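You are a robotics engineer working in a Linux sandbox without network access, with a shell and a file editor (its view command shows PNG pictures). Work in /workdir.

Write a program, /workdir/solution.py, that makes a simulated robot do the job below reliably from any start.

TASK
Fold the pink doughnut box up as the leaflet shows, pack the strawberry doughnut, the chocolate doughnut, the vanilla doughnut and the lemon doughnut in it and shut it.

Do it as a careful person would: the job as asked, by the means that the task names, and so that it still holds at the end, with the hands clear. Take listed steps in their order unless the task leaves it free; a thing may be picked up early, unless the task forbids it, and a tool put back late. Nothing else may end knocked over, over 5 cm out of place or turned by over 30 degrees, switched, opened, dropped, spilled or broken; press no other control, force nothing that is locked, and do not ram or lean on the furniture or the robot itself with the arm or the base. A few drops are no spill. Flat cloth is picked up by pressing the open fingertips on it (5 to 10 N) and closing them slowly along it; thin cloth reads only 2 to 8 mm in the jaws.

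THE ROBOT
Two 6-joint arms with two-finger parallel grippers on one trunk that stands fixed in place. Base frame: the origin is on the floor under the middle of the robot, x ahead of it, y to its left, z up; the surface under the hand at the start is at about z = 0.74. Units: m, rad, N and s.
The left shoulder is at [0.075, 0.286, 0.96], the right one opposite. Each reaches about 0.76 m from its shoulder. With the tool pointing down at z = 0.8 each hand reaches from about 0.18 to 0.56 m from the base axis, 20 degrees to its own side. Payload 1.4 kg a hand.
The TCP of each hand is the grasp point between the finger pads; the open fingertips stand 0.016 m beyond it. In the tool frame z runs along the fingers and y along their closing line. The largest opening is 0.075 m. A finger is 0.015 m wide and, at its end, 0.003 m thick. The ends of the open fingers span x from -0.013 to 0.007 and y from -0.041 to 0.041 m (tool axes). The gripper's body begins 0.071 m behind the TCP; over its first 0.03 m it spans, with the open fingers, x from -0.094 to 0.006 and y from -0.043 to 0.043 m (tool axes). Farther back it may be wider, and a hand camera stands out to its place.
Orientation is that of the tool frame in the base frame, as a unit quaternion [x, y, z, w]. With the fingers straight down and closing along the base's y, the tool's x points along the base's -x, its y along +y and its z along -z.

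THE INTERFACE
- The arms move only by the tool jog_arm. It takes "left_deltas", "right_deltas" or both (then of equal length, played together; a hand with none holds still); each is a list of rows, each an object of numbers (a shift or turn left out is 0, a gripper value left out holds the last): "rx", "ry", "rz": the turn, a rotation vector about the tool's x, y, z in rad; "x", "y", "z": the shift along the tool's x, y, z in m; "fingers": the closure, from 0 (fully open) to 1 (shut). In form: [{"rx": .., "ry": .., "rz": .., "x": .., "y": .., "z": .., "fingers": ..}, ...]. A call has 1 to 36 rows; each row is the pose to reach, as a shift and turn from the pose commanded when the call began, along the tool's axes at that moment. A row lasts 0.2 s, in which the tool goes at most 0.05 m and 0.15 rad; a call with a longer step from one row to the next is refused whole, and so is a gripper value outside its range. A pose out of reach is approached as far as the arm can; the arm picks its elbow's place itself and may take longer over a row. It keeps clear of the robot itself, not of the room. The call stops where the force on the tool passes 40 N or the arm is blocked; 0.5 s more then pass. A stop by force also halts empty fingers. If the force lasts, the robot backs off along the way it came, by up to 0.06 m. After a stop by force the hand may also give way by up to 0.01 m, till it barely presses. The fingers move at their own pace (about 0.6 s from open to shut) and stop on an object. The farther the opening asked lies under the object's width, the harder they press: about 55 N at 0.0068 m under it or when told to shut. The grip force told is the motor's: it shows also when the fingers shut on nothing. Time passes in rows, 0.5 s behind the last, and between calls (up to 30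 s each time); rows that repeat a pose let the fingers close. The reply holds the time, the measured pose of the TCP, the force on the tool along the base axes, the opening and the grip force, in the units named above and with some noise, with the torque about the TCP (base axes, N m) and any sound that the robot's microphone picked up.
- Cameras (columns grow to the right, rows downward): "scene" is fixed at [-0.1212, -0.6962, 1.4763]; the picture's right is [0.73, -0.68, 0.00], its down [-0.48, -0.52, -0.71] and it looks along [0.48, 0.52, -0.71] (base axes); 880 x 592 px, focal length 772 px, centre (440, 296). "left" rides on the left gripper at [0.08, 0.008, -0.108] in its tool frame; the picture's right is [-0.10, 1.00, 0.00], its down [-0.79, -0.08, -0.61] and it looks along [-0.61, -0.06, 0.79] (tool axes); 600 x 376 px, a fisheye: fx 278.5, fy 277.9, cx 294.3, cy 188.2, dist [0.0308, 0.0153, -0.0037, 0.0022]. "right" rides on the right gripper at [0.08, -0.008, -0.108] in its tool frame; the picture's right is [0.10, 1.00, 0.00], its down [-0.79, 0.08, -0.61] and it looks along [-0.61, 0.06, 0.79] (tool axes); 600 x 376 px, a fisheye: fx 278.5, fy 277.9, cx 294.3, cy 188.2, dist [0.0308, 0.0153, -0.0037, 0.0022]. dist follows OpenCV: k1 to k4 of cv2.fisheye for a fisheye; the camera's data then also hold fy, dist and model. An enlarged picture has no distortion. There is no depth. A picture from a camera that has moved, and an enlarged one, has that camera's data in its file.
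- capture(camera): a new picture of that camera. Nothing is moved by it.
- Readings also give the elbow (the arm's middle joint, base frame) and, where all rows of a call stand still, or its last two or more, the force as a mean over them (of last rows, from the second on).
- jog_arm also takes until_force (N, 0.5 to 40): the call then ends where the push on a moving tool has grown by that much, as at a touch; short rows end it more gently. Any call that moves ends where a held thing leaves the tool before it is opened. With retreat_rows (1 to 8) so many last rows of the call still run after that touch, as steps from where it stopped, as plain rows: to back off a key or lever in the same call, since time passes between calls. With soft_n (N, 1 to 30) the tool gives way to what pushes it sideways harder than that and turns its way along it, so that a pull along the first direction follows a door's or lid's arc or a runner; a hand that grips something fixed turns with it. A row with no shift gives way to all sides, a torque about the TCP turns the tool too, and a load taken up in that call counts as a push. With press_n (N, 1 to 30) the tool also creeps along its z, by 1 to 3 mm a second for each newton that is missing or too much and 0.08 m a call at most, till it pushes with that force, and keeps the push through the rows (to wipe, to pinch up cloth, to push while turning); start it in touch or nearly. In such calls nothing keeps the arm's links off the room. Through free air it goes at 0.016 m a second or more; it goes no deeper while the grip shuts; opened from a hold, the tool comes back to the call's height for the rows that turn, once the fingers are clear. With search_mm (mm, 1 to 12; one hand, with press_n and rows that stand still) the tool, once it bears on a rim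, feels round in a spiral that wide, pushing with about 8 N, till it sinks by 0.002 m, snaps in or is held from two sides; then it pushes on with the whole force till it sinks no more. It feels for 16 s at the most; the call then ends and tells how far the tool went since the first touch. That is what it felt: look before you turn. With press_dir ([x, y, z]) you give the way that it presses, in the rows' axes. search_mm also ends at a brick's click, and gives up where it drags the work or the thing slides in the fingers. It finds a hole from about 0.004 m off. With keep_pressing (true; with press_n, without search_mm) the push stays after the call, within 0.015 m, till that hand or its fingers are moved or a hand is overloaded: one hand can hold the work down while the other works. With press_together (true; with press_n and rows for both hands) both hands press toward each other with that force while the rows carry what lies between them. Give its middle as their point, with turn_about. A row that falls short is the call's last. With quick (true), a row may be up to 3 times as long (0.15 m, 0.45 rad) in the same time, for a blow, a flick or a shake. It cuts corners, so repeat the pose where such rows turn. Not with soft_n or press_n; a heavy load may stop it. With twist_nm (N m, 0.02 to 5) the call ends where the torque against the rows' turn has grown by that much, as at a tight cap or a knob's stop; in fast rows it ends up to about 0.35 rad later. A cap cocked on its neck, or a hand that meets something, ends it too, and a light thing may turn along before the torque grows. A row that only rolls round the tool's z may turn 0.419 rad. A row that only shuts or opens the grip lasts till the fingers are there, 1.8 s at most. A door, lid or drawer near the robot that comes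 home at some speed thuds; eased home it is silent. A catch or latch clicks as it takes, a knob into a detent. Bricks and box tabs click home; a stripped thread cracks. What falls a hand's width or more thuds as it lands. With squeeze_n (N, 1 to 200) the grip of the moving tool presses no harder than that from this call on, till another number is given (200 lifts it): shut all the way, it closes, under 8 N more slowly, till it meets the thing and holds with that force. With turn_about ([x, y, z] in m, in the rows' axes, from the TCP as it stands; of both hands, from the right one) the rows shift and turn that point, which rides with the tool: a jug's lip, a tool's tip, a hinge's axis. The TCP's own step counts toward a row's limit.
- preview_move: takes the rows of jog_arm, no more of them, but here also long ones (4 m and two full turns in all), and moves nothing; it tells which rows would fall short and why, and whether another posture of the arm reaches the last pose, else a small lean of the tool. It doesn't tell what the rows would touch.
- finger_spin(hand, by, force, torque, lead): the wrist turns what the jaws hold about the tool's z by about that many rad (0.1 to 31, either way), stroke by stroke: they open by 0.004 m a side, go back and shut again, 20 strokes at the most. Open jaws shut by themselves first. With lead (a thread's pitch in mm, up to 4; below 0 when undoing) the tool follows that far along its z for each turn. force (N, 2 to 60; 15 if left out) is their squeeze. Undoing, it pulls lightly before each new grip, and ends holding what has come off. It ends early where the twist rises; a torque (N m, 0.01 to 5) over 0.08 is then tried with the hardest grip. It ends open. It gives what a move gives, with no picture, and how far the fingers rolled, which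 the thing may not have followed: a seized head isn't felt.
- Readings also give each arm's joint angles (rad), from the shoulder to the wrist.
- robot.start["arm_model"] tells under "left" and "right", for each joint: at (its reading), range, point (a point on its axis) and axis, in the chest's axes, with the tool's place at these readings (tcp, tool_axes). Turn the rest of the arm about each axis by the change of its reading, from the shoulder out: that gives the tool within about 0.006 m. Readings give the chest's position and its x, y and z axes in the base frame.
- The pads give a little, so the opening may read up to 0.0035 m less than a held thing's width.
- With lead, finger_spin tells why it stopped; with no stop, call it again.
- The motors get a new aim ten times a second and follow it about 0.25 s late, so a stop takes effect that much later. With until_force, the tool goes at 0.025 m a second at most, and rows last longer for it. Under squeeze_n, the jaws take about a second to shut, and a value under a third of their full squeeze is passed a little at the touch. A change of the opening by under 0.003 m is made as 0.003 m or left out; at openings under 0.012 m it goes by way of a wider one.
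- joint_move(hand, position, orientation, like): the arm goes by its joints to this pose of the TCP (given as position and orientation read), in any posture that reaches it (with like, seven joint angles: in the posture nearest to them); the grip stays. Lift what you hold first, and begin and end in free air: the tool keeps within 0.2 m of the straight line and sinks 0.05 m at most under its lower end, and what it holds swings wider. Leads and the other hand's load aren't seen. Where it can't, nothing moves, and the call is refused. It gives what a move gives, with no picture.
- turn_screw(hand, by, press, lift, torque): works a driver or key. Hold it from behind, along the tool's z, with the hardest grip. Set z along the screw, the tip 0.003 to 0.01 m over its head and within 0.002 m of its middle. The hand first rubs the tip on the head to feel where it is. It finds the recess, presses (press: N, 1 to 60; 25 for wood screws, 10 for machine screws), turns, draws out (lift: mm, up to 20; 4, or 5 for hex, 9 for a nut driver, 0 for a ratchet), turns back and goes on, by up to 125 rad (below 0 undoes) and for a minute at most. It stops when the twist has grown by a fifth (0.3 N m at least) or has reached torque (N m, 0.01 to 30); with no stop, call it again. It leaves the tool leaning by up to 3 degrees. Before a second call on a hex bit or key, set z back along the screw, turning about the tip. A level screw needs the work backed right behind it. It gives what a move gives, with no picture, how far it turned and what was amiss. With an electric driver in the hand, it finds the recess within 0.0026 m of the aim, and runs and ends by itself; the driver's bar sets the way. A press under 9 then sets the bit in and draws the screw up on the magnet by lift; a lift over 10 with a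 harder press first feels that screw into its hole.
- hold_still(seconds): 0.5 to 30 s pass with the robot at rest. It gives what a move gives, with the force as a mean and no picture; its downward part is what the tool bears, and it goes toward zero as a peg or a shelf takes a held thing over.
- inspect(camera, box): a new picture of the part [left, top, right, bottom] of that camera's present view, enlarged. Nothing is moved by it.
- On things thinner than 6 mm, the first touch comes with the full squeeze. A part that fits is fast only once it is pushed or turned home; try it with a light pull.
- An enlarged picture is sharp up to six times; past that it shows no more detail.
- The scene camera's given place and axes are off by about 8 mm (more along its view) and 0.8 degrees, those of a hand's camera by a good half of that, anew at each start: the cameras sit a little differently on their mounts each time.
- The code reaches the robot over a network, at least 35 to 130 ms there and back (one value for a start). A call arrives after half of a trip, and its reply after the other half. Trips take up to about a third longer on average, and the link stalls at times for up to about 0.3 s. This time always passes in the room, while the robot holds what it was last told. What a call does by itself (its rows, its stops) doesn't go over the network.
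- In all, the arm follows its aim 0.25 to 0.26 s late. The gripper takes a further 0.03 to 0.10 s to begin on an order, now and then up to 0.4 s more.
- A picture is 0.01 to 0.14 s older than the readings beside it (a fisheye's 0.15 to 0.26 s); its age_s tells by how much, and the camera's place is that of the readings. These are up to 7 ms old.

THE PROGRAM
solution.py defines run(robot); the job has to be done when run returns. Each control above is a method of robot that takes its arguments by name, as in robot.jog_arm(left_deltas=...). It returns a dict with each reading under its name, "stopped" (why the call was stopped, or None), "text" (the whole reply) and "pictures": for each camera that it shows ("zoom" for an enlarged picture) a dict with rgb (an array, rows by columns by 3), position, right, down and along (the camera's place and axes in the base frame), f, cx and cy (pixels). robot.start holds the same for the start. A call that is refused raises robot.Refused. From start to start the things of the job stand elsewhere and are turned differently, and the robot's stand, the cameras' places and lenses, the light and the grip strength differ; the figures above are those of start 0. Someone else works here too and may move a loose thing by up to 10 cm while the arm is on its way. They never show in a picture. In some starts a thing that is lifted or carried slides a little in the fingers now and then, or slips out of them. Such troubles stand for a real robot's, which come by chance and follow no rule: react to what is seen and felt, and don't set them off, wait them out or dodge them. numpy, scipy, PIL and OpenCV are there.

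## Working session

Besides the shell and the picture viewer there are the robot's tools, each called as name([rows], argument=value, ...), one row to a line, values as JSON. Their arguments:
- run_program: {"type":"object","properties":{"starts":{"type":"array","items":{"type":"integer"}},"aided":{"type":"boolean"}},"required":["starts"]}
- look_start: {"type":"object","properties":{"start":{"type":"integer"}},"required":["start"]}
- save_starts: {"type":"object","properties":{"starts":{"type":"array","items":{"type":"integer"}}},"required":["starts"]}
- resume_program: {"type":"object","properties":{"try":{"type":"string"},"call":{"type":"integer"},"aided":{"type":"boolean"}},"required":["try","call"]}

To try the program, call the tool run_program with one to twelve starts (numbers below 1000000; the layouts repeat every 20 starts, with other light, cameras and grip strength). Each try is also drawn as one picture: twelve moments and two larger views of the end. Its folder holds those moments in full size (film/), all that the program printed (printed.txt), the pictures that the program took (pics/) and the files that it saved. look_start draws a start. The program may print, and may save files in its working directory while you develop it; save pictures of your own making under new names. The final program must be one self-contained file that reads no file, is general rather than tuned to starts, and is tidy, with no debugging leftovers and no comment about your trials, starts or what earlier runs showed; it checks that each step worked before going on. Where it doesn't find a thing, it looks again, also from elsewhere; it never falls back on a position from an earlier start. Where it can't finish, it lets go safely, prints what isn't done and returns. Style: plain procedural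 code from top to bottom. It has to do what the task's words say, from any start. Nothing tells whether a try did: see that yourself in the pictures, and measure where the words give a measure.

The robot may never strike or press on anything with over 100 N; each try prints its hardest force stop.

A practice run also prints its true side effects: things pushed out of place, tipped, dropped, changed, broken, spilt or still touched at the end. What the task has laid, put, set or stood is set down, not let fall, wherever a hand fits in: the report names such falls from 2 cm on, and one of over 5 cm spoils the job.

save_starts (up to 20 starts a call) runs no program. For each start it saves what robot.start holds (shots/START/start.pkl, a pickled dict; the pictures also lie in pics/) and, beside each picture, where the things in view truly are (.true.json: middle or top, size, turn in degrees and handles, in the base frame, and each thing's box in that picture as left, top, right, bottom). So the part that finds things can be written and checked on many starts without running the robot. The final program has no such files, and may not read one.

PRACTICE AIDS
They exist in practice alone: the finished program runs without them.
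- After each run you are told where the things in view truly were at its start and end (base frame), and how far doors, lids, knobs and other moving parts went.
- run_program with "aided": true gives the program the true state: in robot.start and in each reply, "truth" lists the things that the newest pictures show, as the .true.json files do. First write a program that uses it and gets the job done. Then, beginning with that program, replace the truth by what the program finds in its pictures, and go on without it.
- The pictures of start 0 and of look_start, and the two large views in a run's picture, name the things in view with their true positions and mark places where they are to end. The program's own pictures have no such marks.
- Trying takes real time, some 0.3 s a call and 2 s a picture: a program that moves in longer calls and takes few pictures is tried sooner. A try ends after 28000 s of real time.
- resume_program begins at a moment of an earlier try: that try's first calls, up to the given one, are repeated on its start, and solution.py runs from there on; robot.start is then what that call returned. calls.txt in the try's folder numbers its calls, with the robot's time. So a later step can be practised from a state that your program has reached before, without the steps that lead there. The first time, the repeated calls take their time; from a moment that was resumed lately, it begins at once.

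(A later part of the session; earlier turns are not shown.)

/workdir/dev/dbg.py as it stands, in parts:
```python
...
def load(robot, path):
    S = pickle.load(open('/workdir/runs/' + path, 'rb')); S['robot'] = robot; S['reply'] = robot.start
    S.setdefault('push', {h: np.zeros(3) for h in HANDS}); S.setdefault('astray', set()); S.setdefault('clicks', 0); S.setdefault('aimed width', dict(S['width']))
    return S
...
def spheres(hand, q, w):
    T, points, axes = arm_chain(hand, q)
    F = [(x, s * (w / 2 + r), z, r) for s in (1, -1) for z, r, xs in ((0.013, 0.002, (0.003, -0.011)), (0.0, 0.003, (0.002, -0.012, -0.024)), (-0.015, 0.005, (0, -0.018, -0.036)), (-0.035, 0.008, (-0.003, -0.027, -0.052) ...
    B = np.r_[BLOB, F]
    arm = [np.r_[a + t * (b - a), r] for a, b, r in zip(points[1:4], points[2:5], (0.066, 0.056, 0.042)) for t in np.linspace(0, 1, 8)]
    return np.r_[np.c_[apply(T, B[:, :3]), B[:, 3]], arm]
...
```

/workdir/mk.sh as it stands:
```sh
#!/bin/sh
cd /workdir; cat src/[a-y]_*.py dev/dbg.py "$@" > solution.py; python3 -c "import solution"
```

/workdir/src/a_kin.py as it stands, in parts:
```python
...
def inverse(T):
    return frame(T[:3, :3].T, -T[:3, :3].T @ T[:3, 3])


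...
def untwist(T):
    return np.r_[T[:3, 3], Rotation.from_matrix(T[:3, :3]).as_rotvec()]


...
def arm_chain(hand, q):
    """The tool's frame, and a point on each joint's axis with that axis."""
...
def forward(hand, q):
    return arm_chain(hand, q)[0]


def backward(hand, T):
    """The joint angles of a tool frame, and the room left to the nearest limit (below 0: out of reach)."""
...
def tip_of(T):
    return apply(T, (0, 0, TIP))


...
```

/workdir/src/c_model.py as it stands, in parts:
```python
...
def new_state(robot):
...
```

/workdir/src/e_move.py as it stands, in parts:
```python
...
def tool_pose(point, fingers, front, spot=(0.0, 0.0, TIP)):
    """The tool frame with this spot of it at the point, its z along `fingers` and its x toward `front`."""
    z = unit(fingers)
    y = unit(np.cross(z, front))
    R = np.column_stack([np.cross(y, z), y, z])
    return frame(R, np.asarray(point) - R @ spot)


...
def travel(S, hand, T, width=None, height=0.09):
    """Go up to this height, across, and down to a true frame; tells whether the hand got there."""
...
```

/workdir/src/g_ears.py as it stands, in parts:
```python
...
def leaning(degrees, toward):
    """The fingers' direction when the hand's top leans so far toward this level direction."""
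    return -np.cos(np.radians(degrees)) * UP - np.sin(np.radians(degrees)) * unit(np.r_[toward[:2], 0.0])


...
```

```bash
cd /workdir && cat runs/040_start2/printed.txt | grep -v CLEAR | cut -c1-220; echo; cat runs/039_start2/printed.txt | grep -v CLEAR | cut -c1-220; cat dev/exp24.py
```

```text
374 front near 0.85 {'inner': '17/19', 'near back ear': '88/90', 'far back ear': '90/90', 'near side': '80/79', 'far side': '82/81', 'near front ear': '92/90', 'far front ear': '90/90'} [ 343.1 -248. ] -0.5 ([0.34, -0.24
roof [56.  58.3] [99.2 28.6] 0.9 [-0.1 -0.8 -5.5] [92.6, 15.3, 72.2, 79.1, 80.3, 103.1, 105.1] [-2.1  2. ] 
[np.float64(63.0), np.float64(43.0), np.float64(46.0), np.float64(22.0)] [55.2 54.4] [96.5 35.2] 0.6 [-0. -0. -6.] [92.0, 15.2, 79.7, 79.9, 80.2, 99.5, 101.0] [-2.1  2. ] 
[np.float64(65.0), np.float64(31.0), np.float64(39.0), np.float64(12.0)] [55.5 53.3] [93.1 43. ] 1.5 [-0. -0. -9.] [91.6, 12.0, 87.4, 80.7, 81.1, 98.2, 99.6] [-2.1  2. ] 
TEXT ["left hand out of reach, approached as far as the arm can: row 1 (row 1: the arm would meet the robot's body; short by 0.011 m and 0.087 rad)"]
stopped: None
[np.float64(68.0), np.float64(21.0), np.float64(34.0), np.float64(4.0)] [60.5 45.6] [95.4 37.2] 9.1 [0. 0. 0.] [91.2, 6.7, 97.1, 81.5, 82.0, 96.1, 97.5] [-2.1  2. ] 
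TEXT ["left hand out of reach, approached as far as the arm can: row 1 (row 1: the arm would meet the robot's body; short by 0.036 m and 0.122 rad)"]
stopped: None
[np.float64(71.0), np.float64(12.0), np.float64(30.0), np.float64(0.0)] [66.8 34.9] [96.3 28.5] 2.4 [0. 0. 0.] [90.6, 14.0, 112.7, 83.4, 83.4, 90.8, 90.8] [-2.1  2. ] 
TEXT ["left hand out of reach, approached as far as the arm can: row 1 (row 1: the arm would meet the robot's body; short by 0.039 m and 0.122 rad)"]
stopped: None
[np.float64(76.0), np.float64(5.0), np.float64(24.0), np.float64(0.0)] [71.2 33.3] [96.  28.1] 13.9 [0. 0. 0.] [89.6, 17.7, 117.2, 84.3, 84.3, 89.6, 89.6] [-2.1  2. ] 
TEXT ["left hand out of reach, approached as far as the arm can: row 1 (row 1: the arm would meet the robot's body; short by 0.035 m and 0.105 rad)"]
stopped: None
[np.float64(82.0), np.float64(4.0), np.float64(17.0), np.float64(0.0)] [76.3 31.8] [95.8 27.9] 23.7 [0. 0. 0.] [89.7, 26.4, 119.5, 85.4, 85.4, 89.6, 89.6] [-2.1  2. ] 
TEXT ["left hand out of reach, approached as far as the arm can: row 1 (row 1: the arm would meet the robot's body; short by 0.028 m and 0.105 rad)"]
stopped: None
[np.float64(87.0), np.float64(4.0), np.float64(11.5), np.float64(0.0)] [81.8 30.6] [95.4 28. ] 23.5 [0. 0. 0.] [90.4, 35.3, 124.6, 86.7, 86.7, 89.9, 89.9] [-2.1  2. ] 
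False
TEXT ['right hand out of reach, approached as far as the arm can: row 7 (row 7: the arm would meet the other arm; short by 0.013 m and 0.052 rad)']
stopped: None
travel missed by [-33.5 -51.7   0.4] time: 412.1
left_position: [0.3232, -0.1516, 0.7882]
left_orientation: [-0.035, 0.97, -0.077, 0.229]
left_wrist_force: [-2.3, 5.8, 11.2]
left_torque: [0.02, 0.02, -0.02]
left_grip_width: 0.013
left_gr
419 press near 0.83 {'top': '52/44', 'inner': '122/123', 'front': '91/90', 'near front ear': '92/90', 'far front ear': '90/90', 'far side': '88/87', 'near side': '88/87', 'far back ear': '90/90', 'near back ear': '88/90'
4 [58.1 89.6 56.4] [2.1, 0.6, 7.5] 423  [90.4, 46.7, 122.1, 87.5, 87.5] [-2.8  2.1] 0
12 [57.3 89.2 53.6] [-1.4, -1.2, 11.9] 424  [90.4, 48.5, 121.4, 87.6, 87.6] [-2.8  2.1] 1
20 [56.7 89.3 53.8] [1.4, -0.4, 17.3] 426  [90.3, 49.6, 120.8, 87.6, 87.6] [-2.8  2.1] 1
27 [56.  90.1 52.9] [-0.5, -0.4, 23.7] 428  [90.0, 53.3, 118.1, 87.6, 87.6] [-2.8  2.1] 1
430 squeezed [89.8, 69.8, 108.2, 88.3, 88.3] [-2.8  2.1] 4
434 press near 0.67 {'front': '91/90', 'inner': '122/109', 'top': '52/70', 'near front ear': '92/90', 'far front ear': '90/90', 'far side': '88/88', 'near side': '88/88', 'far back ear': '90/90', 'near back ear': '88/90'
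4 [58.2 90.9 52.5] [1.2, -0.2, 5.9] 438  [89.8, 69.4, 108.7, 88.3, 88.3] [-4.4  2.2] 5
12 [57.6 91.4 52.3] [0.6, 1.6, 12.1] 440  [89.8, 69.5, 108.7, 88.3, 88.3] [-4.4  2.2] 5
20 [57.5 90.8 52.3] [2.8, 1.4, 17.8] 442  [89.8, 69.6, 108.6, 88.3, 88.3] [-4.4  2.2] 4
27 [56.3 90.3 51.5] [1.4, 1.0, 25.6] 443  [89.8, 69.7, 108.6, 88.3, 88.3] [-5.4  2.2] 4
446 squeezed [89.8, 69.6, 108.8, 88.3, 88.3] [-6.4  3.2] 3
449 press near 0.66 {'front': '91/90', 'inner': '122/109', 'near front ear': '92/90', 'top': '53/69', 'far front ear': '90/90', 'far side': '88/88', 'near side': '88/88', 'far back ear': '90/90', 'near back ear': '88/90'
4 [57.4 92.3 52.7] [1.5, 1.7, 6.2] 455  [89.8, 68.8, 108.9, 88.3, 88.3] [-4.6  1.7] 4
12 [57.2 91.9 52.5] [-0.5, 0.4, 11.7] 456  [89.8, 69.0, 108.8, 88.3, 88.3] [-4.6  1.7] 4
20 [57.  90.9 52.2] [-1.5, 0.7, 18.2] 458  [89.8, 69.7, 108.2, 88.3, 88.3] [-4.6  1.7] 4
27 [56.6 90.4 51.7] [-0.3, 2.3, 25.4] 460  [89.8, 69.8, 108.1, 88.3, 88.3] [-4.6  2.7] 3
462 squeezed [89.8, 69.7, 108.6, 88.3, 88.3] [-5.6  2.7] 2
stopped: stopped in row 4 (left hand): the held thing left the tool; the commanded pose is now the measured one
False
468 end [89.7, 68.3, 108.6, 88.3, 88.3] [-5.6  3.7] 3

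486  near 0.97 {'top': '74/74', 'inner': '105/105', 'front': '91/90', 'far front ear': '90/90', 'near side': '89/88', 'far side': '89/88', 'near back ear': '89/89', 'far back ear': '90/90'} [ 338.7 -242.1] -0.1 ([0.338, 
[-3.3 84.6 50.9] [-2.0, -0.3, 5.8]
493 3 [89.7, 74.5, 104.3, 88.5, 88.5] [-0.7  1.1] 0 stops so far: 1
[-3.5 84.2 50.5] [-2.4, -1.5, 12.2]
494 10 [89.6, 74.7, 104.2, 88.5, 88.5] [-0.7  1.1] 0 stops so far: 1
[-4.1 84.1 49.8] [-1.8, -1.1, 17.7]
496 16 [89.5, 80.7, 98.3, 88.7, 88.7] [-0.7  1.1] 0 heard: click, click stops so far: 1
[-4.6 84.  49.6] [-1.0, -0.7, 21.5]
498 22 [89.5, 80.7, 98.3, 88.7, 88.7] [-0.7  1.1] 0 stops so far: 1
[-7.4 82.8 46.7] [-0.2, -2.5, 25.6]
499 28 [89.5, 81.9, 97.2, 88.8, 88.8] [-0.7  1.1] 0 stops so far: 1
[-7.7 82.4 45.4] [-1.3, -2.5, 28.3]
501 33 [89.5, 85.2, 95.3, 88.9, 88.9] [-0.7  1.1] 0 stops so far: 1
503 off [89.4, 84.9, 94.2, 89.0, 89.0] [-0.7  1.1] 0 stops so far: 1
def run(robot):
    S = load(robot, '038_start2/S.pkl')
    set_truth(S)
    travel(S, 'left', forward('left', PARK['left']))
    def pose(z, y=0.091): return box_frame(S) @ tool_pose((0.0, y, z), leaning(12, (0, -1)), (0, -1, 0), (-0.003, 0, TIP))
    travel(S, 'right', pose(0.07, 0.06), 0.07, height=0.08)
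    set_truth(S); look(S, 'right'); compare(S)
    robot.inspect(camera='right', box=[200, 100, 400, 230])
    travel(S, 'right', pose(0.062), 0.03, height=0.06); settle(S, 'right', pose(0.060))
    for f in (3, 10, 16, 22, 28, 33):
        follow(S, 'right', [pose(0.051)] * 3, pushes=[-f * UP] * 3); print(tip(S, 'right'), S['reply']['right_wrist_force']); angles(S, f)
    withdraw(S, 'right'); angles(S, 'off')
    travel(S, 'right', box_frame(S) @ tool_pose((0.03, 0.06, 0.03), leaning(25, (0, -1)), (0, -1, 0)), 0.07, height=0.06)
    robot.inspect(camera='right', box=[200, 100, 400, 230])
    keep(S)
```

View /workdir/start0/pics/000_scene.png

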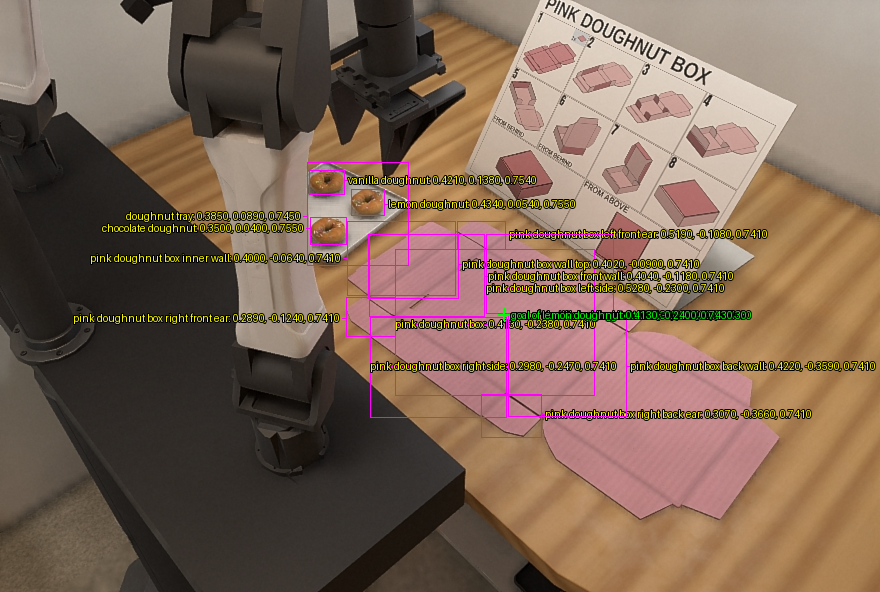

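```bash
cd /workdir && cat dev/exp22.py | head -30; cat > /tmp/a.py <<'E'
from dev.off import *
L = pickle.load(open('runs/040_start2/log.pkl','rb'))
for e in L:
    t = e['reply']['time']
    if 390 < t < 410:
        for key in ('aim','q'):
            q = e[key]['left']; A = spheres('left', q, 0.03)
            d = np.hypot(np.maximum(A[:,0]-0.15,0), np.maximum(np.maximum(A[:,2]-0.893, 0.85-A[:,2]),0)) - A[:,3]
            T, pts, ax = arm_chain('left', q)
            k = d.argmin()
            print(t, key, k, '%.0f' % (1000*d[k]), 1000*A[k], 1000*pts[2:5].ravel(), np.round(q,2).tolist())
E
python3 /tmp/a.py 2>&1 | tail -24 || true; cp /tmp/a.py a.py; python3 a.py | tail -20; rm a.py
```

```text
def run(robot):
    S = load_at(robot, '035_start2')
    S['aimed width']['left'] = 0.002
    set_truth(S)
    withdraw(S, 'right')
    def pose(z): return box_frame(S) @ tool_pose((0.062, 0.092, z), leaning(30, (1, -1)), (-1, -1, 0), (-0.003, 0, TIP))
    travel(S, 'right', pose(0.085), 0.0, height=0.08)
    set_truth(S); look(S, 'right'); compare(S); look(S, 'left'); compare(S); print(tip(S, 'left'))
    glide(S, 'right', pose(0.062))
    for f in (3, 8, 14, 20, 26):
        follow(S, 'right', [pose(0.052)] * 3, pushes=[-f * UP] * 3); print(tip(S, 'right'), S['reply']['right_wrist_force']); angles(S, f)
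    play(S, {'left': [S['aim']['left']] * 3}, {'left': 0.0115}); angles(S, 'loose'); print(S['width'], S['reply']['left_gripper_force'])
    take(S, 'left')
    play(S, {'left': [S['aim']['left']] * 3}, {'left': 0.002}); angles(S, 'tight')
    withdraw(S, 'right'); angles(S, 'right off')
    play(S, {'left': [S['aim']['left']] * 3}, {'left': 0.025}); angles(S, 'open')
    withdraw(S, 'left'); angles(S, 'left off')
    take(S, 'left')
    keep(S)
396.1 aim 47 1 [ 73.3 285.  960.   66. ] [ 205.2  136.6 1133.9  342.6  -18.1  989.6  366.8  -45.3  925.1] [-0.84, 0.85, 1.57, 0.21, -0.37, 1.0]
396.1 q 47 1 [ 73.4 285.2 960.   66. ] [ 201.2  143.5 1142.5  343.   -13.5 1005.1  369.   -42.3  942.1] [-0.84, 0.81, 1.58, 0.2, -0.41, 1.0]
397.1 aim 47 1 [ 73.4 285.2 960.   66. ] [ 209.2  135.4 1129.8  346.7  -16.4  982.6  369.8  -41.9  917.1] [-0.83, 0.87, 1.56, 0.22, -0.37, 0.99]
397.1 q 47 1 [ 73.4 285.2 960.   66. ] [ 203.4  141.6 1139.4  345.3  -15.2 1001.9  371.3  -43.8  938.8] [-0.84, 0.82, 1.56, 0.2, -0.42, 1.0]
397.9 aim 47 1 [ 73.4 285.1 960.   66. ] [ 211.2  132.1 1125.1  346.7  -18.4  974.7  369.5  -43.7  909. ] [-0.84, 0.9, 1.55, 0.21, -0.35, 1.0]
397.9 q 47 1 [ 73.4 285.2 960.   66. ] [ 205.   139.4 1136.5  346.   -16.7  997.3  372.   -45.5  934.2] [-0.84, 0.84, 1.56, 0.19, -0.42, 1.0]
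398.7 aim 47 1 [ 72.7 284.6 960.   66. ] [ 202.7  126.4 1126.7  332.3  -31.3  978.5  352.7  -56.   911.8] [-0.88, 0.89, 1.55, 0.26, -0.24, 1.02]
398.7 q 47 1 [ 72.9 284.7 960.   66. ] [ 199.6  134.7 1136.4  336.   -26.8  998.7  361.   -56.5  935.7] [-0.87, 0.84, 1.55, 0.2, -0.33, 1.02]
399.6 aim 47 1 [ 72.2 284.1 960.   66. ] [ 193.9  125.9 1132.7  322.   -40.7  993.3  341.4  -65.9  926.4] [-0.92, 0.86, 1.54, 0.3, -0.14, 1.03]
399.6 q 47 1 [ 72.4 284.3 960.   66. ] [ 193.8  130.4 1136.8  325.7  -36.9 1001.6  349.1  -66.6  938. ] [-0.9, 0.84, 1.54, 0.23, -0.22, 1.03]
401.1 aim 47 1 [ 70.9 283.2 960.   66. ] [ 182.5  110.4 1125.4  298.6  -69.4  992.   312.4  -90.7  922.4] [-1.0, 0.89, 1.48, 0.42, 0.11, 1.07]
401.1 q 47 1 [ 71.1 283.3 960.   66. ] [ 179.   120.9 1138.   302.6  -65.1 1020.7  321.6  -93.6  955.1] [-0.98, 0.83, 1.46, 0.37, 0.03, 1.06]
402.7 aim 47 1 [ 69.4 282.3 960.   66. ] [ 171.9   88.8 1107.4  273.7 -103.4  979.5  281.5 -118.2  907.5] [-1.08, 0.98, 1.36, 0.57, 0.33, 1.1]
402.7 q 47 1 [ 69.5 282.4 960.   66. ] [ 164.8  106.2 1132.   275.2  -97.9 1033.   289.5 -124.2  965.4] [-1.07, 0.86, 1.35, 0.51, 0.3, 1.08]
404.2 aim 47 1 [ 68.2 281.8 960.   66. ] [ 163.7   69.6 1084.7  253.7 -130.6  960.4  257.4 -138.8  887. ] [-1.15, 1.08, 1.25, 0.69, 0.47, 1.12]
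404.2 q 47 1 [ 69.5 282.4 960.   66. ] [ 165.3  104.5 1129.9  275.6 -100.6 1033.   289.4 -126.1  964.9] [-1.08, 0.87, 1.33, 0.53, 0.31, 1.09]
405.2 aim 47 1 [ 67.7 281.5 960.   66. ] [ 159.9   59.2 1068.5  243.5 -142.5  942.4  245.3 -146.9  868.5] [-1.18, 1.15, 1.19, 0.74, 0.53, 1.13]
405.2 q 47 1 [ 69.5 282.4 960.   66. ] [ 166.5  101.6 1126.2  275.7 -101.8 1024.6  288.8 -126.3  956. ] [-1.08, 0.89, 1.34, 0.53, 0.32, 1.09]
406.7 aim 47 1 [ 67.7 281.5 960.   66. ] [ 160.7   58.4 1066.   242.9 -139.   932.2  244.4 -142.6  858.3] [-1.18, 1.16, 1.21, 0.72, 0.52, 1.13]
406.7 q 47 1 [ 69.5 282.4 960.   66. ] [ 166.6  101.4 1125.9  275.7 -101.9 1024.2  288.6 -125.9  955.4] [-1.08, 0.89, 1.33, 0.54, 0.33, 1.09]
408.2 aim 47 1 [ 67.7 281.6 960.   66. ] [ 160.    61.3 1072.7  243.6 -138.2  943.   246.2 -144.4  869.3] [-1.17, 1.13, 1.22, 0.7, 0.54, 1.13]
408.2 q 47 1 [ 69.5 282.4 960.   66. ] [ 166.8  101.3 1125.6  276.  -102.1 1024.   288.6 -125.5  954.9] [-1.08, 0.89, 1.33, 0.55, 0.33, 1.09]
409.7 aim 47 1 [ 67.8 281.6 960.   66. ] [ 158.9   65.2 1080.8  244.5 -138.   958.3  248.5 -147.6  885. ] [-1.17, 1.1, 1.22, 0.68, 0.56, 1.13]
409.7 q 47 1 [ 69.5 282.4 960.   66. ] [ 166.6  101.4 1125.8  275.7 -102.  1024.   288.  -124.9  954.7] [-1.08, 0.89, 1.34, 0.56, 0.34, 1.09]
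397.9 aim 47 1 [ 73.4 285.1 960.   66. ] [ 211.2  132.1 1125.1  346.7  -18.4  974.7  369.5  -43.7  909. ] [-0.84, 0.9, 1.55, 0.21, -0.35, 1.0]
397.9 q 47 1 [ 73.4 285.2 960.   66. ] [ 205.   139.4 1136.5  346.   -16.7  997.3  372.   -45.5  934.2] [-0.84, 0.84, 1.56, 0.19, -0.42, 1.0]
398.7 aim 47 1 [ 72.7 284.6 960.   66. ] [ 202.7  126.4 1126.7  332.3  -31.3  978.5  352.7  -56.   911.8] [-0.88, 0.89, 1.55, 0.26, -0.24, 1.02]
398.7 q 47 1 [ 72.9 284.7 960.   66. ] [ 199.6  134.7 1136.4  336.   -26.8  998.7  361.   -56.5  935.7] [-0.87, 0.84, 1.55, 0.2, -0.33, 1.02]
399.6 aim 47 1 [ 72.2 284.1 960.   66. ] [ 193.9  125.9 1132.7  322.   -40.7  993.3  341.4  -65.9  926.4] [-0.92, 0.86, 1.54, 0.3, -0.14, 1.03]
399.6 q 47 1 [ 72.4 284.3 960.   66. ] [ 193.8  130.4 1136.8  325.7  -36.9 1001.6  349.1  -66.6  938. ] [-0.9, 0.84, 1.54, 0.23, -0.22, 1.03]
401.1 aim 47 1 [ 70.9 283.2 960.   66. ] [ 182.5  110.4 1125.4  298.6  -69.4  992.   312.4  -90.7  922.4] [-1.0, 0.89, 1.48, 0.42, 0.11, 1.07]
401.1 q 47 1 [ 71.1 283.3 960.   66. ] [ 179.   120.9 1138.   302.6  -65.1 1020.7  321.6  -93.6  955.1] [-0.98, 0.83, 1.46, 0.37, 0.03, 1.06]
402.7 aim 47 1 [ 69.4 282.3 960.   66. ] [ 171.9   88.8 1107.4  273.7 -103.4  979.5  281.5 -118.2  907.5] [-1.08, 0.98, 1.36, 0.57, 0.33, 1.1]
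402.7 q 47 1 [ 69.5 282.4 960.   66. ] [ 164.8  106.2 1132.   275.2  -97.9 1033.   289.5 -124.2  965.4] [-1.07, 0.86, 1.35, 0.51, 0.3, 1.08]
404.2 aim 47 1 [ 68.2 281.8 960.   66. ] [ 163.7   69.6 1084.7  253.7 -130.6  960.4  257.4 -138.8  887. ] [-1.15, 1.08, 1.25, 0.69, 0.47, 1.12]
404.2 q 47 1 [ 69.5 282.4 960.   66. ] [ 165.3  104.5 1129.9  275.6 -100.6 1033.   289.4 -126.1  964.9] [-1.08, 0.87, 1.33, 0.53, 0.31, 1.09]
405.2 aim 47 1 [ 67.7 281.5 960.   66. ] [ 159.9   59.2 1068.5  243.5 -142.5  942.4  245.3 -146.9  868.5] [-1.18, 1.15, 1.19, 0.74, 0.53, 1.13]
405.2 q 47 1 [ 69.5 282.4 960.   66. ] [ 166.5  101.6 1126.2  275.7 -101.8 1024.6  288.8 -126.3  956. ] [-1.08, 0.89, 1.34, 0.53, 0.32, 1.09]
406.7 aim 47 1 [ 67.7 281.5 960.   66. ] [ 160.7   58.4 1066.   242.9 -139.   932.2  244.4 -142.6  858.3] [-1.18, 1.16, 1.21, 0.72, 0.52, 1.13]
406.7 q 47 1 [ 69.5 282.4 960.   66. ] [ 166.6  101.4 1125.9  275.7 -101.9 1024.2  288.6 -125.9  955.4] [-1.08, 0.89, 1.33, 0.54, 0.33, 1.09]
408.2 aim 47 1 [ 67.7 281.6 960.   66. ] [ 160.    61.3 1072.7  243.6 -138.2  943.   246.2 -144.4  869.3] [-1.17, 1.13, 1.22, 0.7, 0.54, 1.13]
408.2 q 47 1 [ 69.5 282.4 960.   66. ] [ 166.8  101.3 1125.6  276.  -102.1 1024.   288.6 -125.5  954.9] [-1.08, 0.89, 1.33, 0.55, 0.33, 1.09]
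409.7 aim 47 1 [ 67.8 281.6 960.   66. ] [ 158.9   65.2 1080.8  244.5 -138.   958.3  248.5 -147.6  885. ] [-1.17, 1.1, 1.22, 0.68, 0.56, 1.13]
409.7 q 47 1 [ 69.5 282.4 960.   66. ] [ 166.6  101.4 1125.8  275.7 -102.  1024.   288.  -124.9  954.7] [-1.08, 0.89, 1.34, 0.56, 0.34, 1.09]
```

```bash
cd /workdir && cat > dev/exp26.py <<'E'
def plate_gap(hand, q, w):
    A = spheres(hand, q, w)[:-16]
    d = np.hypot(np.maximum(A[:,0]-0.15,0), np.maximum(np.maximum(A[:,2]-0.893, 0.85-A[:,2]),0)) - A[:,3]
    return d.min(), d.argmin()
def run(robot):
    S = new_state(robot); rng = np.random.default_rng(0); out = []
    travel(S, 'right', forward('right', np.array([-0.9, 0.1, 1.5, 1.4, 0, 0])))
    travel(S, 'left', tool_pose((0.38, 0.05, 0.87), (0, 0, -1), (-1, 0.3, 0)))
    back = inverse(forward('left', S['aim']['left']))
    while len(out) < 260:
        az, lz = rng.uniform(0, 2 * np.pi, 2)
        T = tool_pose((rng.uniform(0.2, 0.36), rng.uniform(-0.15, 0.25), rng.uniform(0.72, 0.82)), leaning(rng.uniform(0, 45), (np.cos(lz), np.sin(lz))), (np.cos(az), np.sin(az), 0))
        q, room = backward('left', T)
        if room < 0.1: continue
        g, k = plate_gap('left', q, 0.075)
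        if not -0.01 < g < 0.07: continue
        try: r = robot.preview_move(left_deltas=[dict(zip(("x", "y", "z", "rx", "ry", "rz"), untwist(back @ T).tolist()))])
        except robot.Refused as e: print(e); continue
        out.append((q, g, k, r['text']))
        if len(out) < 3: print(r)
    pickle.dump(out, open('probe.pkl', 'wb'))
E
./mk.sh dev/exp26.py
```

```text
(no output)
```

run_program(starts=[2], aided=true)

```text
start 2: the program ran to its end; ended at 40 s after 262 calls; force stops 0; side effects: none; picture: runs/041_start2/film.png
truly, at the start (base frame, m): pink doughnut box middle [0.439, -0.141, 0.741], turned 176.0 degrees; strawberry doughnut middle [0.399, 0.247, 0.755], turned 175.0 degrees; pink doughnut box inside top [0.439, -0.143, 0.743], turned 176.0 degrees; chocolate doughnut middle [0.392, 0.162, 0.755], turned -114.0 degrees; vanilla doughnut middle [0.484, 0.241, 0.754], turned -44.0 degrees; lemon doughnut middle [0.477, 0.156, 0.755], turned 25.0 degrees; pink doughnut box right side middle [0.324, -0.133, 0.741], turned to 0.0 degrees (shut 90.0, open 0.0); doughnut tray middle [0.438, 0.201, 0.745], turned -94.0 degrees; pink doughnut box right front ear middle [0.333, -0.01, 0.741], turned to -0.0 degrees (shut 90.0, open 0.0); pink doughnut box right back ear middle [0.315, -0.252, 0.741], turned to 0.0 degrees (shut 90.0, open 0.0); pink doughnut box inner wall middle [0.452, 0.034, 0.741], turned to 0.0 degrees (shut 90.0, open 0.0); pink doughnut box front wall middle [0.448, -0.021, 0.741], turned to -0.0 degrees (shut 90.0, open 0.0); pink doughnut box wall top middle [0.45, 0.007, 0.741], turned to 0.0 degrees (shut 90.0, open 0.0); pink doughnut box back wall middle [0.43, -0.261, 0.741], turned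 to 0.0 degrees (shut 90.0, open 0.0); pink doughnut box left side middle [0.555, -0.149, 0.741], turned to 0.0 degrees (shut 90.0, open 0.0); pink doughnut box right lid wing middle [0.316, -0.372, 0.741], turned to 0.0 degrees (shut 90.0, open 0.0)
truly, at the end (base frame, m): pink doughnut box middle [0.439, -0.141, 0.741], turned 176.0 degrees; strawberry doughnut middle [0.399, 0.247, 0.755], turned 175.0 degrees; pink doughnut box inside top [0.439, -0.143, 0.743], turned 176.0 degrees; chocolate doughnut middle [0.392, 0.162, 0.755], turned -114.0 degrees; vanilla doughnut middle [0.484, 0.241, 0.754], turned -44.0 degrees; lemon doughnut middle [0.477, 0.156, 0.755], turned 25.0 degrees; pink doughnut box right front ear middle [0.333, -0.01, 0.741], turned to -0.0 degrees (shut 90.0, open 0.0); pink doughnut box inner wall middle [0.452, 0.034, 0.741], turned to 0.0 degrees (shut 90.0, open 0.0); pink doughnut box wall top middle [0.45, 0.007, 0.741], turned to 0.0 degrees (shut 90.0, open 0.0); pink doughnut box front wall middle [0.448, -0.021, 0.741], turned to -0.0 degrees (shut 90.0, open 0.0); doughnut tray middle [0.438, 0.201, 0.745], turned -94.0 degrees; pink doughnut box right side middle [0.324, -0.133, 0.741], turned to 0.0 degrees (shut 90.0, open 0.0); pink doughnut box left front ear middle [0.563, -0.027, 0.741], turned to -0.0 degrees (shut 90.0, open 0.0); pink doughnut box left side middle [0.555, -0.149, 0.741], turned to 0.0 degrees (shut 90.0, open 0.0); pink doughnut box right back ear middle [0.315, -0.252, 0.741], turned to 0.0 degrees (shut 90.0, open 0.0); pink doughnut box back wall middle [0.43, -0.261, 0.741], turned to 0.0 degrees (shut 90.0, open 0.0)
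truly, parts that move: pink doughnut box right side turns from 90 (shut) to 0 (open) degrees: 0 at the start, 0 to 0 on the way, 0 at the end; pink doughnut box right front ear turns from 90 (shut) to 0 (open) degrees: -0 at the start, -0 to -0 on the way, -0 at the end; pink doughnut box right back ear turns from 90 (shut) to 0 (open) degrees: 0 at the start, 0 to 0 on the way, 0 at the end; pink doughnut box inner wall turns from 90 (shut) to 0 (open) degrees: 0 at the start, 0 to 0 on the way, 0 at the end; pink doughnut box front wall turns from 90 (shut) to 0 (open) degrees: -0 at the start, -0 to -0 on the way, -0 at the end; pink doughnut box wall top turns from 90 (shut) to 0 (open) degrees: 0 at the start, 0 to 0 on the way, 0 at the end; pink doughnut box back wall turns from 90 (shut) to 0 (open) degrees: 0 at the start, 0 to 0 on the way, 0 at the end; pink doughnut box left side turns from 90 (shut) to 0 (open) degrees: 0 at the start, 0 to 0 on the way, 0 at the end
 doughnut', 'centre': [0.392, 0.162, 0.755], 'size': [0.054, 0.05, 0.022], 'yaw': -114.0, 'tilt': 2, 'foot_top_z': [0.743, 0.766]}, {'name': 'vanilla doughnut', 'centre': [0.484, 0.241, 0.754], 'size': [0.055, 0.05, 0.021], 'yaw': -44.0, 'tilt': 1, 'foot_top_z': [0.743, 0.766]}, {'name': 'lemon doughnut', 'centre': [0.477, 0.156, 0.755], 'size': [0.052, 0.052, 0.022], 'yaw': 25.0, 'tilt': 2, 'foot_top_z': [0.742, 0.767]}, {'name': 'pink doughnut box right front ear', 'centre': [0.333, -0.01, 0.741], 'handles': [[0.339, 0.012, 0.741]], 'moves': 'turns', 'axis': [1.0, -0.07, 0.0], 'pivot': [0.33, -0.04, 0.741], 'now': -0.0, 'shut_open': [90.0, 0.0]}, {'name': 'pink doughnut box inner wall', 'centre': [0.452, 0.034, 0.741], 'handles': [[0.453, 0.049, 0.741]], 'moves': 'turns', 'axis': [1.0, -0.07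, 0.0], 'pivot': [0.45, 0.01, 0.741], 'now': 0.0, 'shut_open': [90.0, 0.0]}, {'name': 'pink doughnut box wall top', 'centre': [0.45, 0.007, 0.741], 'moves': 'turns', 'axis': [1.0, -0.07, 0.0], 'pivot': [0.45, 0.003, 0.741], 'now': 0.0, 'shut_open': [90.0, 0.0]}, {'name': 'pink doughnut box front wall', 'centre': [0.448, -0.021, 0.741], 'moves': 'turns', 'axis': [1.0, -0.07, 0.0], 'pivot': [0.446, -0.045, 0.741], 'now': -0.0, 'shut_open': [90.0, 0.0]}, {'name': 'doughnut tray', 'centre': [0.438, 0.201, 0.745], 'size': [0.18, 0.18, 0.011], 'yaw': -94.0, 'tilt': 0, 'foot_top_z': [0.74, 0.751]}, {'name': 'pink doughnut box right side', 'centre': [0.324, -0.133, 0.741], 'moves': 'turns', 'axis': [0.07, 1.0, 0.0], 'pivot': [0.348, -0.134, 0.741], 'now': 0.0, 'shut_open': [90.0, 0.0]}, {'name': 'pink doughnut box left front ear', 'centre': [0.563, -0.027, 0.741], 'handles': [[0.555, -0.004, 0.741]], 'moves': 'turns', 'axis': [1.0, -0.07, 0.0], 'pivot': [0.562, -0.057, 0.741], 'now': -0.0, 'shut_open': [90.0, 0.0]}, {'name': 'pink doughnut box left side', 'centre': [0.555, -0.149, 0.741], 'moves': 'turns', 'axis': [-0.07, -1.0, 0.0], 'pivot': [0.53, -0.148, 0.741], 'now': 0.0, 'shut_open': [90.0, 0.0]}, {'name': 'pink doughnut box right back ear', 'centre': [0.315, -0.252, 0.741], 'handles': [[0.318, -0.273, 0.741]], 'moves': 'turns', 'axis': [-1.0, 0.07, 0.0], 'pivot': [0.316, -0.225, 0.741], 'now': 0.0, 'shut_open': [90.0, 0.0]}, {'name': 'pink doughnut box right lid wing', 'centre': [0.316, -0.372, 0.741], 'handles': [[0.302, -0.382, 0.741]], 'moves': 'turns', 'axis': [0.07, 1.0, 0.0], 'pivot': [0.335, -0.37, 0.741], 'now': 0.0, 'shut_open': [90.0, 0.0]}], 'pictures': {}}
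```

```bash
cd /workdir && cat > a.py <<'E'
from dev.off import *
O = pickle.load(open('runs/041_start2/probe.pkl','rb'))
import collections
print(collections.Counter([o[3].split('\n')[0][:60] if 'short' not in o[3] else 'short' for o in O]).most_common(3))
print([o[3][:330] for o in O if 'short' in o[3]][:2])
for name, sel in (('camera', lambda k: k==0), ('body', lambda k: 1<=k<=14), ('wrist', lambda k: 15<=k<=18), ('other', lambda k: k>18)):
    ok = sorted(int(1000*o[1]) for o in O if sel(o[2]) and 'body' not in o[3]); bad = sorted(int(1000*o[1]) for o in O if sel(o[2]) and 'body' in o[3])
    print(name, 'ok', ok[:14], len(ok), 'bad', bad[-14:], len(bad))
E
python3 a.py
```

```text
[('every row is in reach', 232), ('short', 28)]
["left hand would fall short: row 1 (row 1: the arm would meet the robot's body; short by 0.01 m and 0.052 rad; no clear posture reaches the last pose from here; it does with the tool turned by [-0.175, 0.14, -0.14] rad about the base axes)", "left hand would fall short: row 1 (row 1: the arm would meet the robot's body; short by 0.016 m and 0.122 rad; no clear posture reaches the last pose from here; it does with the tool turned by [-0.192, 0.471, -0.105] rad about the base axes)"]
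camera ok [-8, -7, -6, -4, -2, -1, 0, 0, 0] 9 bad [-8, -7, -7, -6, 0] 5
body ok [] 0 bad [-7, -6, -4, 0, 0] 5
wrist ok [0] 1 bad [-8] 1
other ok [-3, 0, 0, 0, 0, 0, 0, 0, 0, 0, 0, 0, 0, 0] 222 bad [0, 0, 0, 0, 0, 0, 0, 0, 0, 0, 0, 0, 0, 0] 17
```

```bash
cd /workdir && cat > a.py <<'E'
from dev.off import *
O = pickle.load(open('runs/041_start2/probe.pkl','rb'))
def gaps(q):
    A = spheres('left', q, 0.075)
    d = np.hypot(np.maximum(A[:,0]-0.15,0), np.maximum(np.maximum(A[:,2]-0.893, 0.85-A[:,2]),0)) - A[:,3]
    return 1000*np.array([d[0], d[1:15].min(), d[15:19].min(), d[19:47].min(), d[-8:].min(), d[-16:-8].min()]), A[0]
G = [(gaps(o[0]), 'body' in o[3], o) for o in O]
print('bad'); 
for (g, c), b, o in sorted(G, key=lambda t: -t[0][0].min()):
    if b: print(g.round(), (1000*c[:3]).round(), o[3].split('short by')[1][:24])
print('ok')
for (g, c), b, o in sorted(G, key=lambda t: t[0][0].min())[:70]:
    if not b: print(g.round(), (1000*c[:3]).round())
E
python3 a.py | head -60
```

```text
bad
[124.  22.  39.  45.  37.  44.] [300.  21. 867.]  0.023 m and 0.227 rad; 
[163.  20.  47.  50.  42.  71.] [339. 207. 875.]  0.005 m and 0.052 rad; 
[119.  16.  52.  24.  54.  92.] [293. 249. 917.]  0.009 m and 0.052 rad; 
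[147.  15.  43.  42.  41.  73.] [323. 184. 881.]  0.005 m and 0.07 rad; n
[163.  12.  44.  23.  51.  94.] [332.  69. 944.]  0.004 m and 0.087 rad; 
[165.  11.  48.  14.  71. 113.] [341.  72. 879.]  0.007 m and 0.087 rad; 
[10. 12. 42. 23. 39. 46.] [ 133. -102.  929.]  0.01 m and 0.052 rad; n
[109.   9.  46.  11.  62. 108.] [282. 130. 922.]  0.009 m and 0.087 rad; 
[18.  8. 25. 46. 19. 34.] [133. 220. 806.]  0.062 m and 0.175 rad; 
[ 7. 13. 39. 32. 37. 63.] [183.  74. 895.]  0.006 m and 0.052 rad; 
[ 7. 22. 57. 91. 53. 90.] [163. -55. 820.]  0.03 m and 0.192 rad; n
[154.   6.  18.  38.  17.  51.] [330.  -5. 865.]  0.045 m and 0.611 rad; 
[84.  5. 34. 33. 33. 70.] [260.  56. 879.]  0.011 m and 0.087 rad; 
[113.   5.  38.  21.  51.  97.] [287. 147. 919.]  0.005 m and 0.07 rad; n
[161.   5.  28.  37.  29.  63.] [337.  56. 852.]  0.033 m and 0.454 rad; 
[80.  5.  6. 28.  2. 14.] [256.  63. 882.]  0.041 m and 0.332 rad; 
[158.   2.  25.  19.  22.  60.] [334. 135. 885.]  0.027 m and 0.314 rad; 
[109.   1.  27.  21.  36.  85.] [283. 176. 919.]  0.01 m and 0.14 rad; no
[120.   1.   9.  45.   5.  46.] [296. 120. 877.]  0.026 m and 0.314 rad; 
[  0.  37.  90.  69.  86. 107.] [ 176. -164.  856.]  0.009 m and 0.035 rad; 
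[148.  -5.  18.  22.  13.  33.] [324.  64. 865.]  0.033 m and 0.401 rad; 
[-6. 18. 45. 90. 39. 75.] [164. -11. 836.]  0.023 m and 0.105 rad; 
[39. -7. 20. 21. 25. 67.] [215. 328. 873.]  0.035 m and 0.157 rad; 
[-7.  1. 28. 14. 35. 75.] [166.  83. 904.]  0.016 m and 0.122 rad; 
[74. -7. 24. 10. 34. 79.] [250. 161. 885.]  0.019 m and 0.157 rad; 
[-8. 12. 81. 76. 75. 92.] [141. 147. 832.]  0.05 m and 0.14 rad; no
[-9. 11. 32. 45. 27. 58.] [167. 152. 853.]  0.014 m and 0.052 rad; 
[ 38.  13.  -9.  73. -12.  24.] [107.  31. 786.]  0.073 m and 0.227 rad; 
ok
[ -8.  33. 102.  82. 110. 118.] [ 161. -141.  907.]
[-7. 31. 82. 50. 84. 99.] [169. 107. 862.]
[ -7.  25.  75.  55.  81. 116.] [169.  60. 881.]
[ -4.  21.  61.  42.  70. 112.] [ 139. -162.  915.]
[147.  11.  43.  -4.  76. 131.] [315. 135. 944.]
[ -2.  23.  64.  27.  83. 126.] [133. 288. 917.]
[ -2.  39. 102.  69. 111. 139.] [168.   6. 909.]
[148.   5.  41.  -1.  72. 124.] [322. -56. 918.]
[ -0.  40. 106. 105. 102. 132.] [176.  70. 878.]
[  0.  40. 107.  94. 109. 131.] [176. 182. 890.]
[159.  67.   0. 108.   6.   2.] [335. -54. 896.]
[ 0. 34. 76. 54. 74. 91.] [176. 307. 854.]
[ 2. 30. 59. 67. 53. 93.] [178.  27. 887.]
[  2.  44. 107.  85. 107. 122.] [178. 209. 865.]
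[  3.  47. 116.  89. 124. 138.] [176. -82. 906.]
[  3.  37.  78.  43.  83. 111.] [176.  61. 906.]
[  4.  40.  83.  49.  96. 139.] [172.  72. 914.]
[ 45.  19.  56.   7.  84. 135.] [199. 230. 944.]
[ 8. 33. 76. 47. 73. 96.] [176. 353. 828.]
[ 10.  49.  99. 125.  95.  91.] [ 185. -133.  840.]
[11. 43. 69. 90. 64. 57.] [ 187. -132.  889.]
[11. 18. 28. 51. 22. 58.] [187.  12. 850.]
[ 13.  54. 118.  89. 128. 158.] [179. -96. 919.]
[ 13.  51. 105.  89. 108. 132.] [181. 107. 917.]
[ 14.  55. 117.  84. 127. 156.] [184. 247. 913.]
[ 15.  37.  68.  37.  91. 140.] [111. -76. 934.]
[166.  33.  67.  15. 100. 141.] [342. -36. 866.]
[ 15.  57. 124. 129. 118. 125.] [191. 201. 859.]
[ 15.  38.  83.  42.  95. 132.] [155.  52. 934.]
[ 17.  39.  78.  30.  89. 125.] [193.  99. 884.]
```

```bash
cd /workdir && cat >> a.py <<'E'
print()
for q in ([-1.08, 0.98, 1.36, 0.57, 0.33, 1.1], [-1.15, 1.08, 1.25, 0.69, 0.47, 1.12], [-1.18, 1.15, 1.19, 0.74, 0.53, 1.13]):
    g, c = gaps(np.array(q)); print(g.round(), (1000*c).round(), 1000*tip_of(forward('left', np.array(q))))
for q in np.linspace([-1.08, 0.98, 1.36, 0.57, 0.33, 1.1], [-1.15, 1.08, 1.25, 0.69, 0.47, 1.12], 5):
    g, c = gaps(np.array(q)); print(g.round(), (1000*c).round())
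E
python3 a.py | tail -8
```

```text
[ 29.  54.  93. 141.  92.  96.] [ 188. -128.  810.   26.] [ 313.7 -128.   722.9]
[ 45.  51.  59. 133.  64.  66.] [ 169. -132.  781.   26.] [ 300.7 -122.2  704.4]
[ 65.  63.  44. 134.  52.  48.] [ 160. -130.  760.   26.] [ 294.6 -117.6  688.4]
[ 29.  54.  93. 141.  92.  96.] [ 188. -128.  810.   26.]
[ 32.  52.  85. 139.  85.  89.] [ 183. -130.  803.   26.]
[ 36.  51.  76. 137.  78.  82.] [ 178. -131.  795.   26.]
[ 40.  50.  68. 135.  71.  74.] [ 174. -131.  788.   26.]
[ 45.  51.  59. 133.  64.  66.] [ 169. -132.  781.   26.]
```

```bash
cd /workdir && cat dev/exp21.py | cut -c1-200; grep -v CLEAR runs/035_start2/printed.txt | cut -c1-170 | tail -8; grep -v TEXT runs/036_start2/printed.txt | cut -c1-170 | tail -24; python3 - <<'E'
import json,glob,numpy as np
for n in range(20):
    d={}
    for f in glob.glob(f'shots/{n}/pics/*.true.json'):
        j=json.load(open(f)); 
        for t in (j if isinstance(j,list) else j.get('things',[])): d[t['name']]=t
    b=d['pink doughnut box']; t=d['doughnut tray']; l=[v for k,v in d.items() if 'leaf' in k]
    print(n,b['centre'][:2],round((b['yaw']+360)%360-180),t['centre'][:2],t['yaw'],[(v['centre'],v.get('yaw'),v.get('size')) for v in l])
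E
```

```text
def run(robot):
    S = load_at(robot, '034_start2')
    def go(y, z, w, down, n=3, out=0):
        T = front_pose(S, y / 1000, z / 1000, max(w, 9.7) / 1000, 0, 35)
        follow(S, 'left', [T] * n, w / 1000, pushes=[np.array([0, out, -down])] * n); ftrace(S, (y, z, w, down)); print(noise(S))
    go(80, 28, 18, 6)
    go(80, 20, 18, 10)
    go(80, 12, 18, 12)
    go(80, 10, 18, 16)
    look(S, 'left')
    go(84, 10, 13, 8)
    go(88, 10, 2, 4)
    go(88, 10, 2, 15)
    go(88, 10, 2, 25)
    take(S, 'left')
    go(84, 12, 16, 0)
    go(80, 12, 24, 0)
    take(S, 'left')
    keep(S)
(88, 10, 2, 15) [87.9  7. ] [96.2  6.9] 51.2 [  0   0 -15] [90.6, 57.8, 121.6, 87.7, 87.7, 89.9, 89.9] [-3.1  3.6] 
[]
(88, 10, 2, 25) [87.7  8.4] [96.   8.3] 50.3 [  0   0 -25] [90.6, 58.2, 121.1, 87.8, 87.8, 89.9, 89.9] [-3.1  3.6] 
[]
(84, 12, 16, 0) [89.7  3.8] [105.6   4.1] 1.0 [0 0 0] [90.2, 50.8, 119.5, 87.6, 87.6, 89.7, 89.7] [-4.1 10.6] 
[]
(80, 12, 24, 0) [85.   6.7] [109.4   7. ] 2.4 [0 0 0] [89.2, 45.6, 113.3, 87.5, 87.5, 89.5, 89.5] [-4.1 14.6] 
[]
left_wrist_force: [1.7, -4.2, 1.7]
left_torque: [0.01, -0.07, 0.06]
left_grip_width: 0.0083
left_gr
430  near 0.91 {'front': '92/91', 'inner': '121/121', 'top': '58/58', 'near front ear': '90/90', 'far front ear': '90/90', 'far side': '87/88', 'near side': '88/88', 'far
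430  near 0.93 {'front': '91/91', 'inner': '121/121', 'top': '58/58', 'near front ear': '90/90', 'far front ear': '90/90', 'far side': '88/88', 'near side': '89/88', 'far
[ 6.2 92.8  6.3]
[59.4 89.3 54.4] [0.7, 0.5, 3.9]
434 3 [90.6, 58.4, 121.0, 87.9, 87.9] [-2.   3.1] 0
[59.5 88.2 53.9] [4.0, 1.6, 8.9]
435 8 [90.6, 58.4, 120.9, 87.9, 87.9] [-2.   3.1] 0
[59.3 87.8 53.2] [3.8, 0.0, 12.6]
437 14 [90.6, 58.5, 120.9, 87.9, 87.9] [-2.   3.1] 0
[59.4 87.4 53. ] [5.2, 0.8, 15.8]
438 20 [90.6, 58.6, 120.8, 87.9, 87.9] [-2.   3.1] 0
CLEARANCE 18 [46, 14]
[59.1 87.1 52.5] [6.0, 1.6, 19.8]
440 26 [90.6, 58.7, 120.7, 87.9, 87.9] [-3.   3.1] 0
441 loose [90.5, 74.2, 105.3, 88.6, 88.6] [-3.   3.1] 0
{'left': 0.0114, 'right': 0.0} 0.9
443 tight [90.3, 77.0, 103.4, 88.7, 88.7] [-3.   3.1] 0
445 right off [90.3, 77.0, 103.4, 88.7, 88.7] [-3.   3.1] 0
447 open [89.7, 72.0, 106.8, 88.4, 88.4] [-3.   3.1] 0
449 left off [89.8, 71.2, 107.5, 88.4, 88.4] [-3.   4.1] 0
0 [0.413, -0.238] 4 [0.385, 0.089] -81.0 []
1 [0.357, -0.261] 3 [0.412, 0.093] -89.0 []
2 [0.439, -0.141] -4 [0.438, 0.201] -94.0 []
3 [0.372, -0.25] -4 [0.405, 0.097] -87.0 []
4 [0.387, -0.168] -13 [0.454, 0.162] -96.0 []
5 [0.382, -0.197] -22 [0.367, 0.143] -73.0 []
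6 [0.446, -0.261] -1 [0.464, 0.108] -108.0 []
7 [0.421, -0.231] -6 [0.404, 0.09] -83.0 []
8 [0.226, -0.209] -10 [0.311, 0.103] -94.0 [([0.58, -0.177, 0.873], -89.0, [0.42, 0.193, 0.265])]
9 [0.283, -0.228] -2 [0.319, 0.098] -90.0 [([0.592, -0.199, 0.873], -91.0, [0.42, 0.193, 0.265])]
10 [0.305, -0.088] -21 [0.368, 0.273] -115.0 []
11 [0.304, -0.108] 14 [0.3, 0.195] -90.0 []
12 [0.474, -0.212] -3 [0.452, 0.163] -97.0 []
13 [0.266, -0.125] 11 [0.3, 0.245] -90.0 [([0.588, -0.013, 0.873], -96.0, [0.42, 0.193, 0.265])]
14 [0.433, -0.083] 22 [0.465, 0.242] -81.0 []
15 [0.303, -0.067] -20 [0.287, 0.248] -95.0 []
16 [0.403, -0.172] 9 [0.34, 0.192] -77.0 []
17 [0.467, -0.107] -18 [0.462, 0.21] -94.0 []
18 [0.374, -0.207] -3 [0.336, 0.148] -89.0 []
19 [0.415, -0.319] 2 [0.418, 0.041] -76.0 []
```

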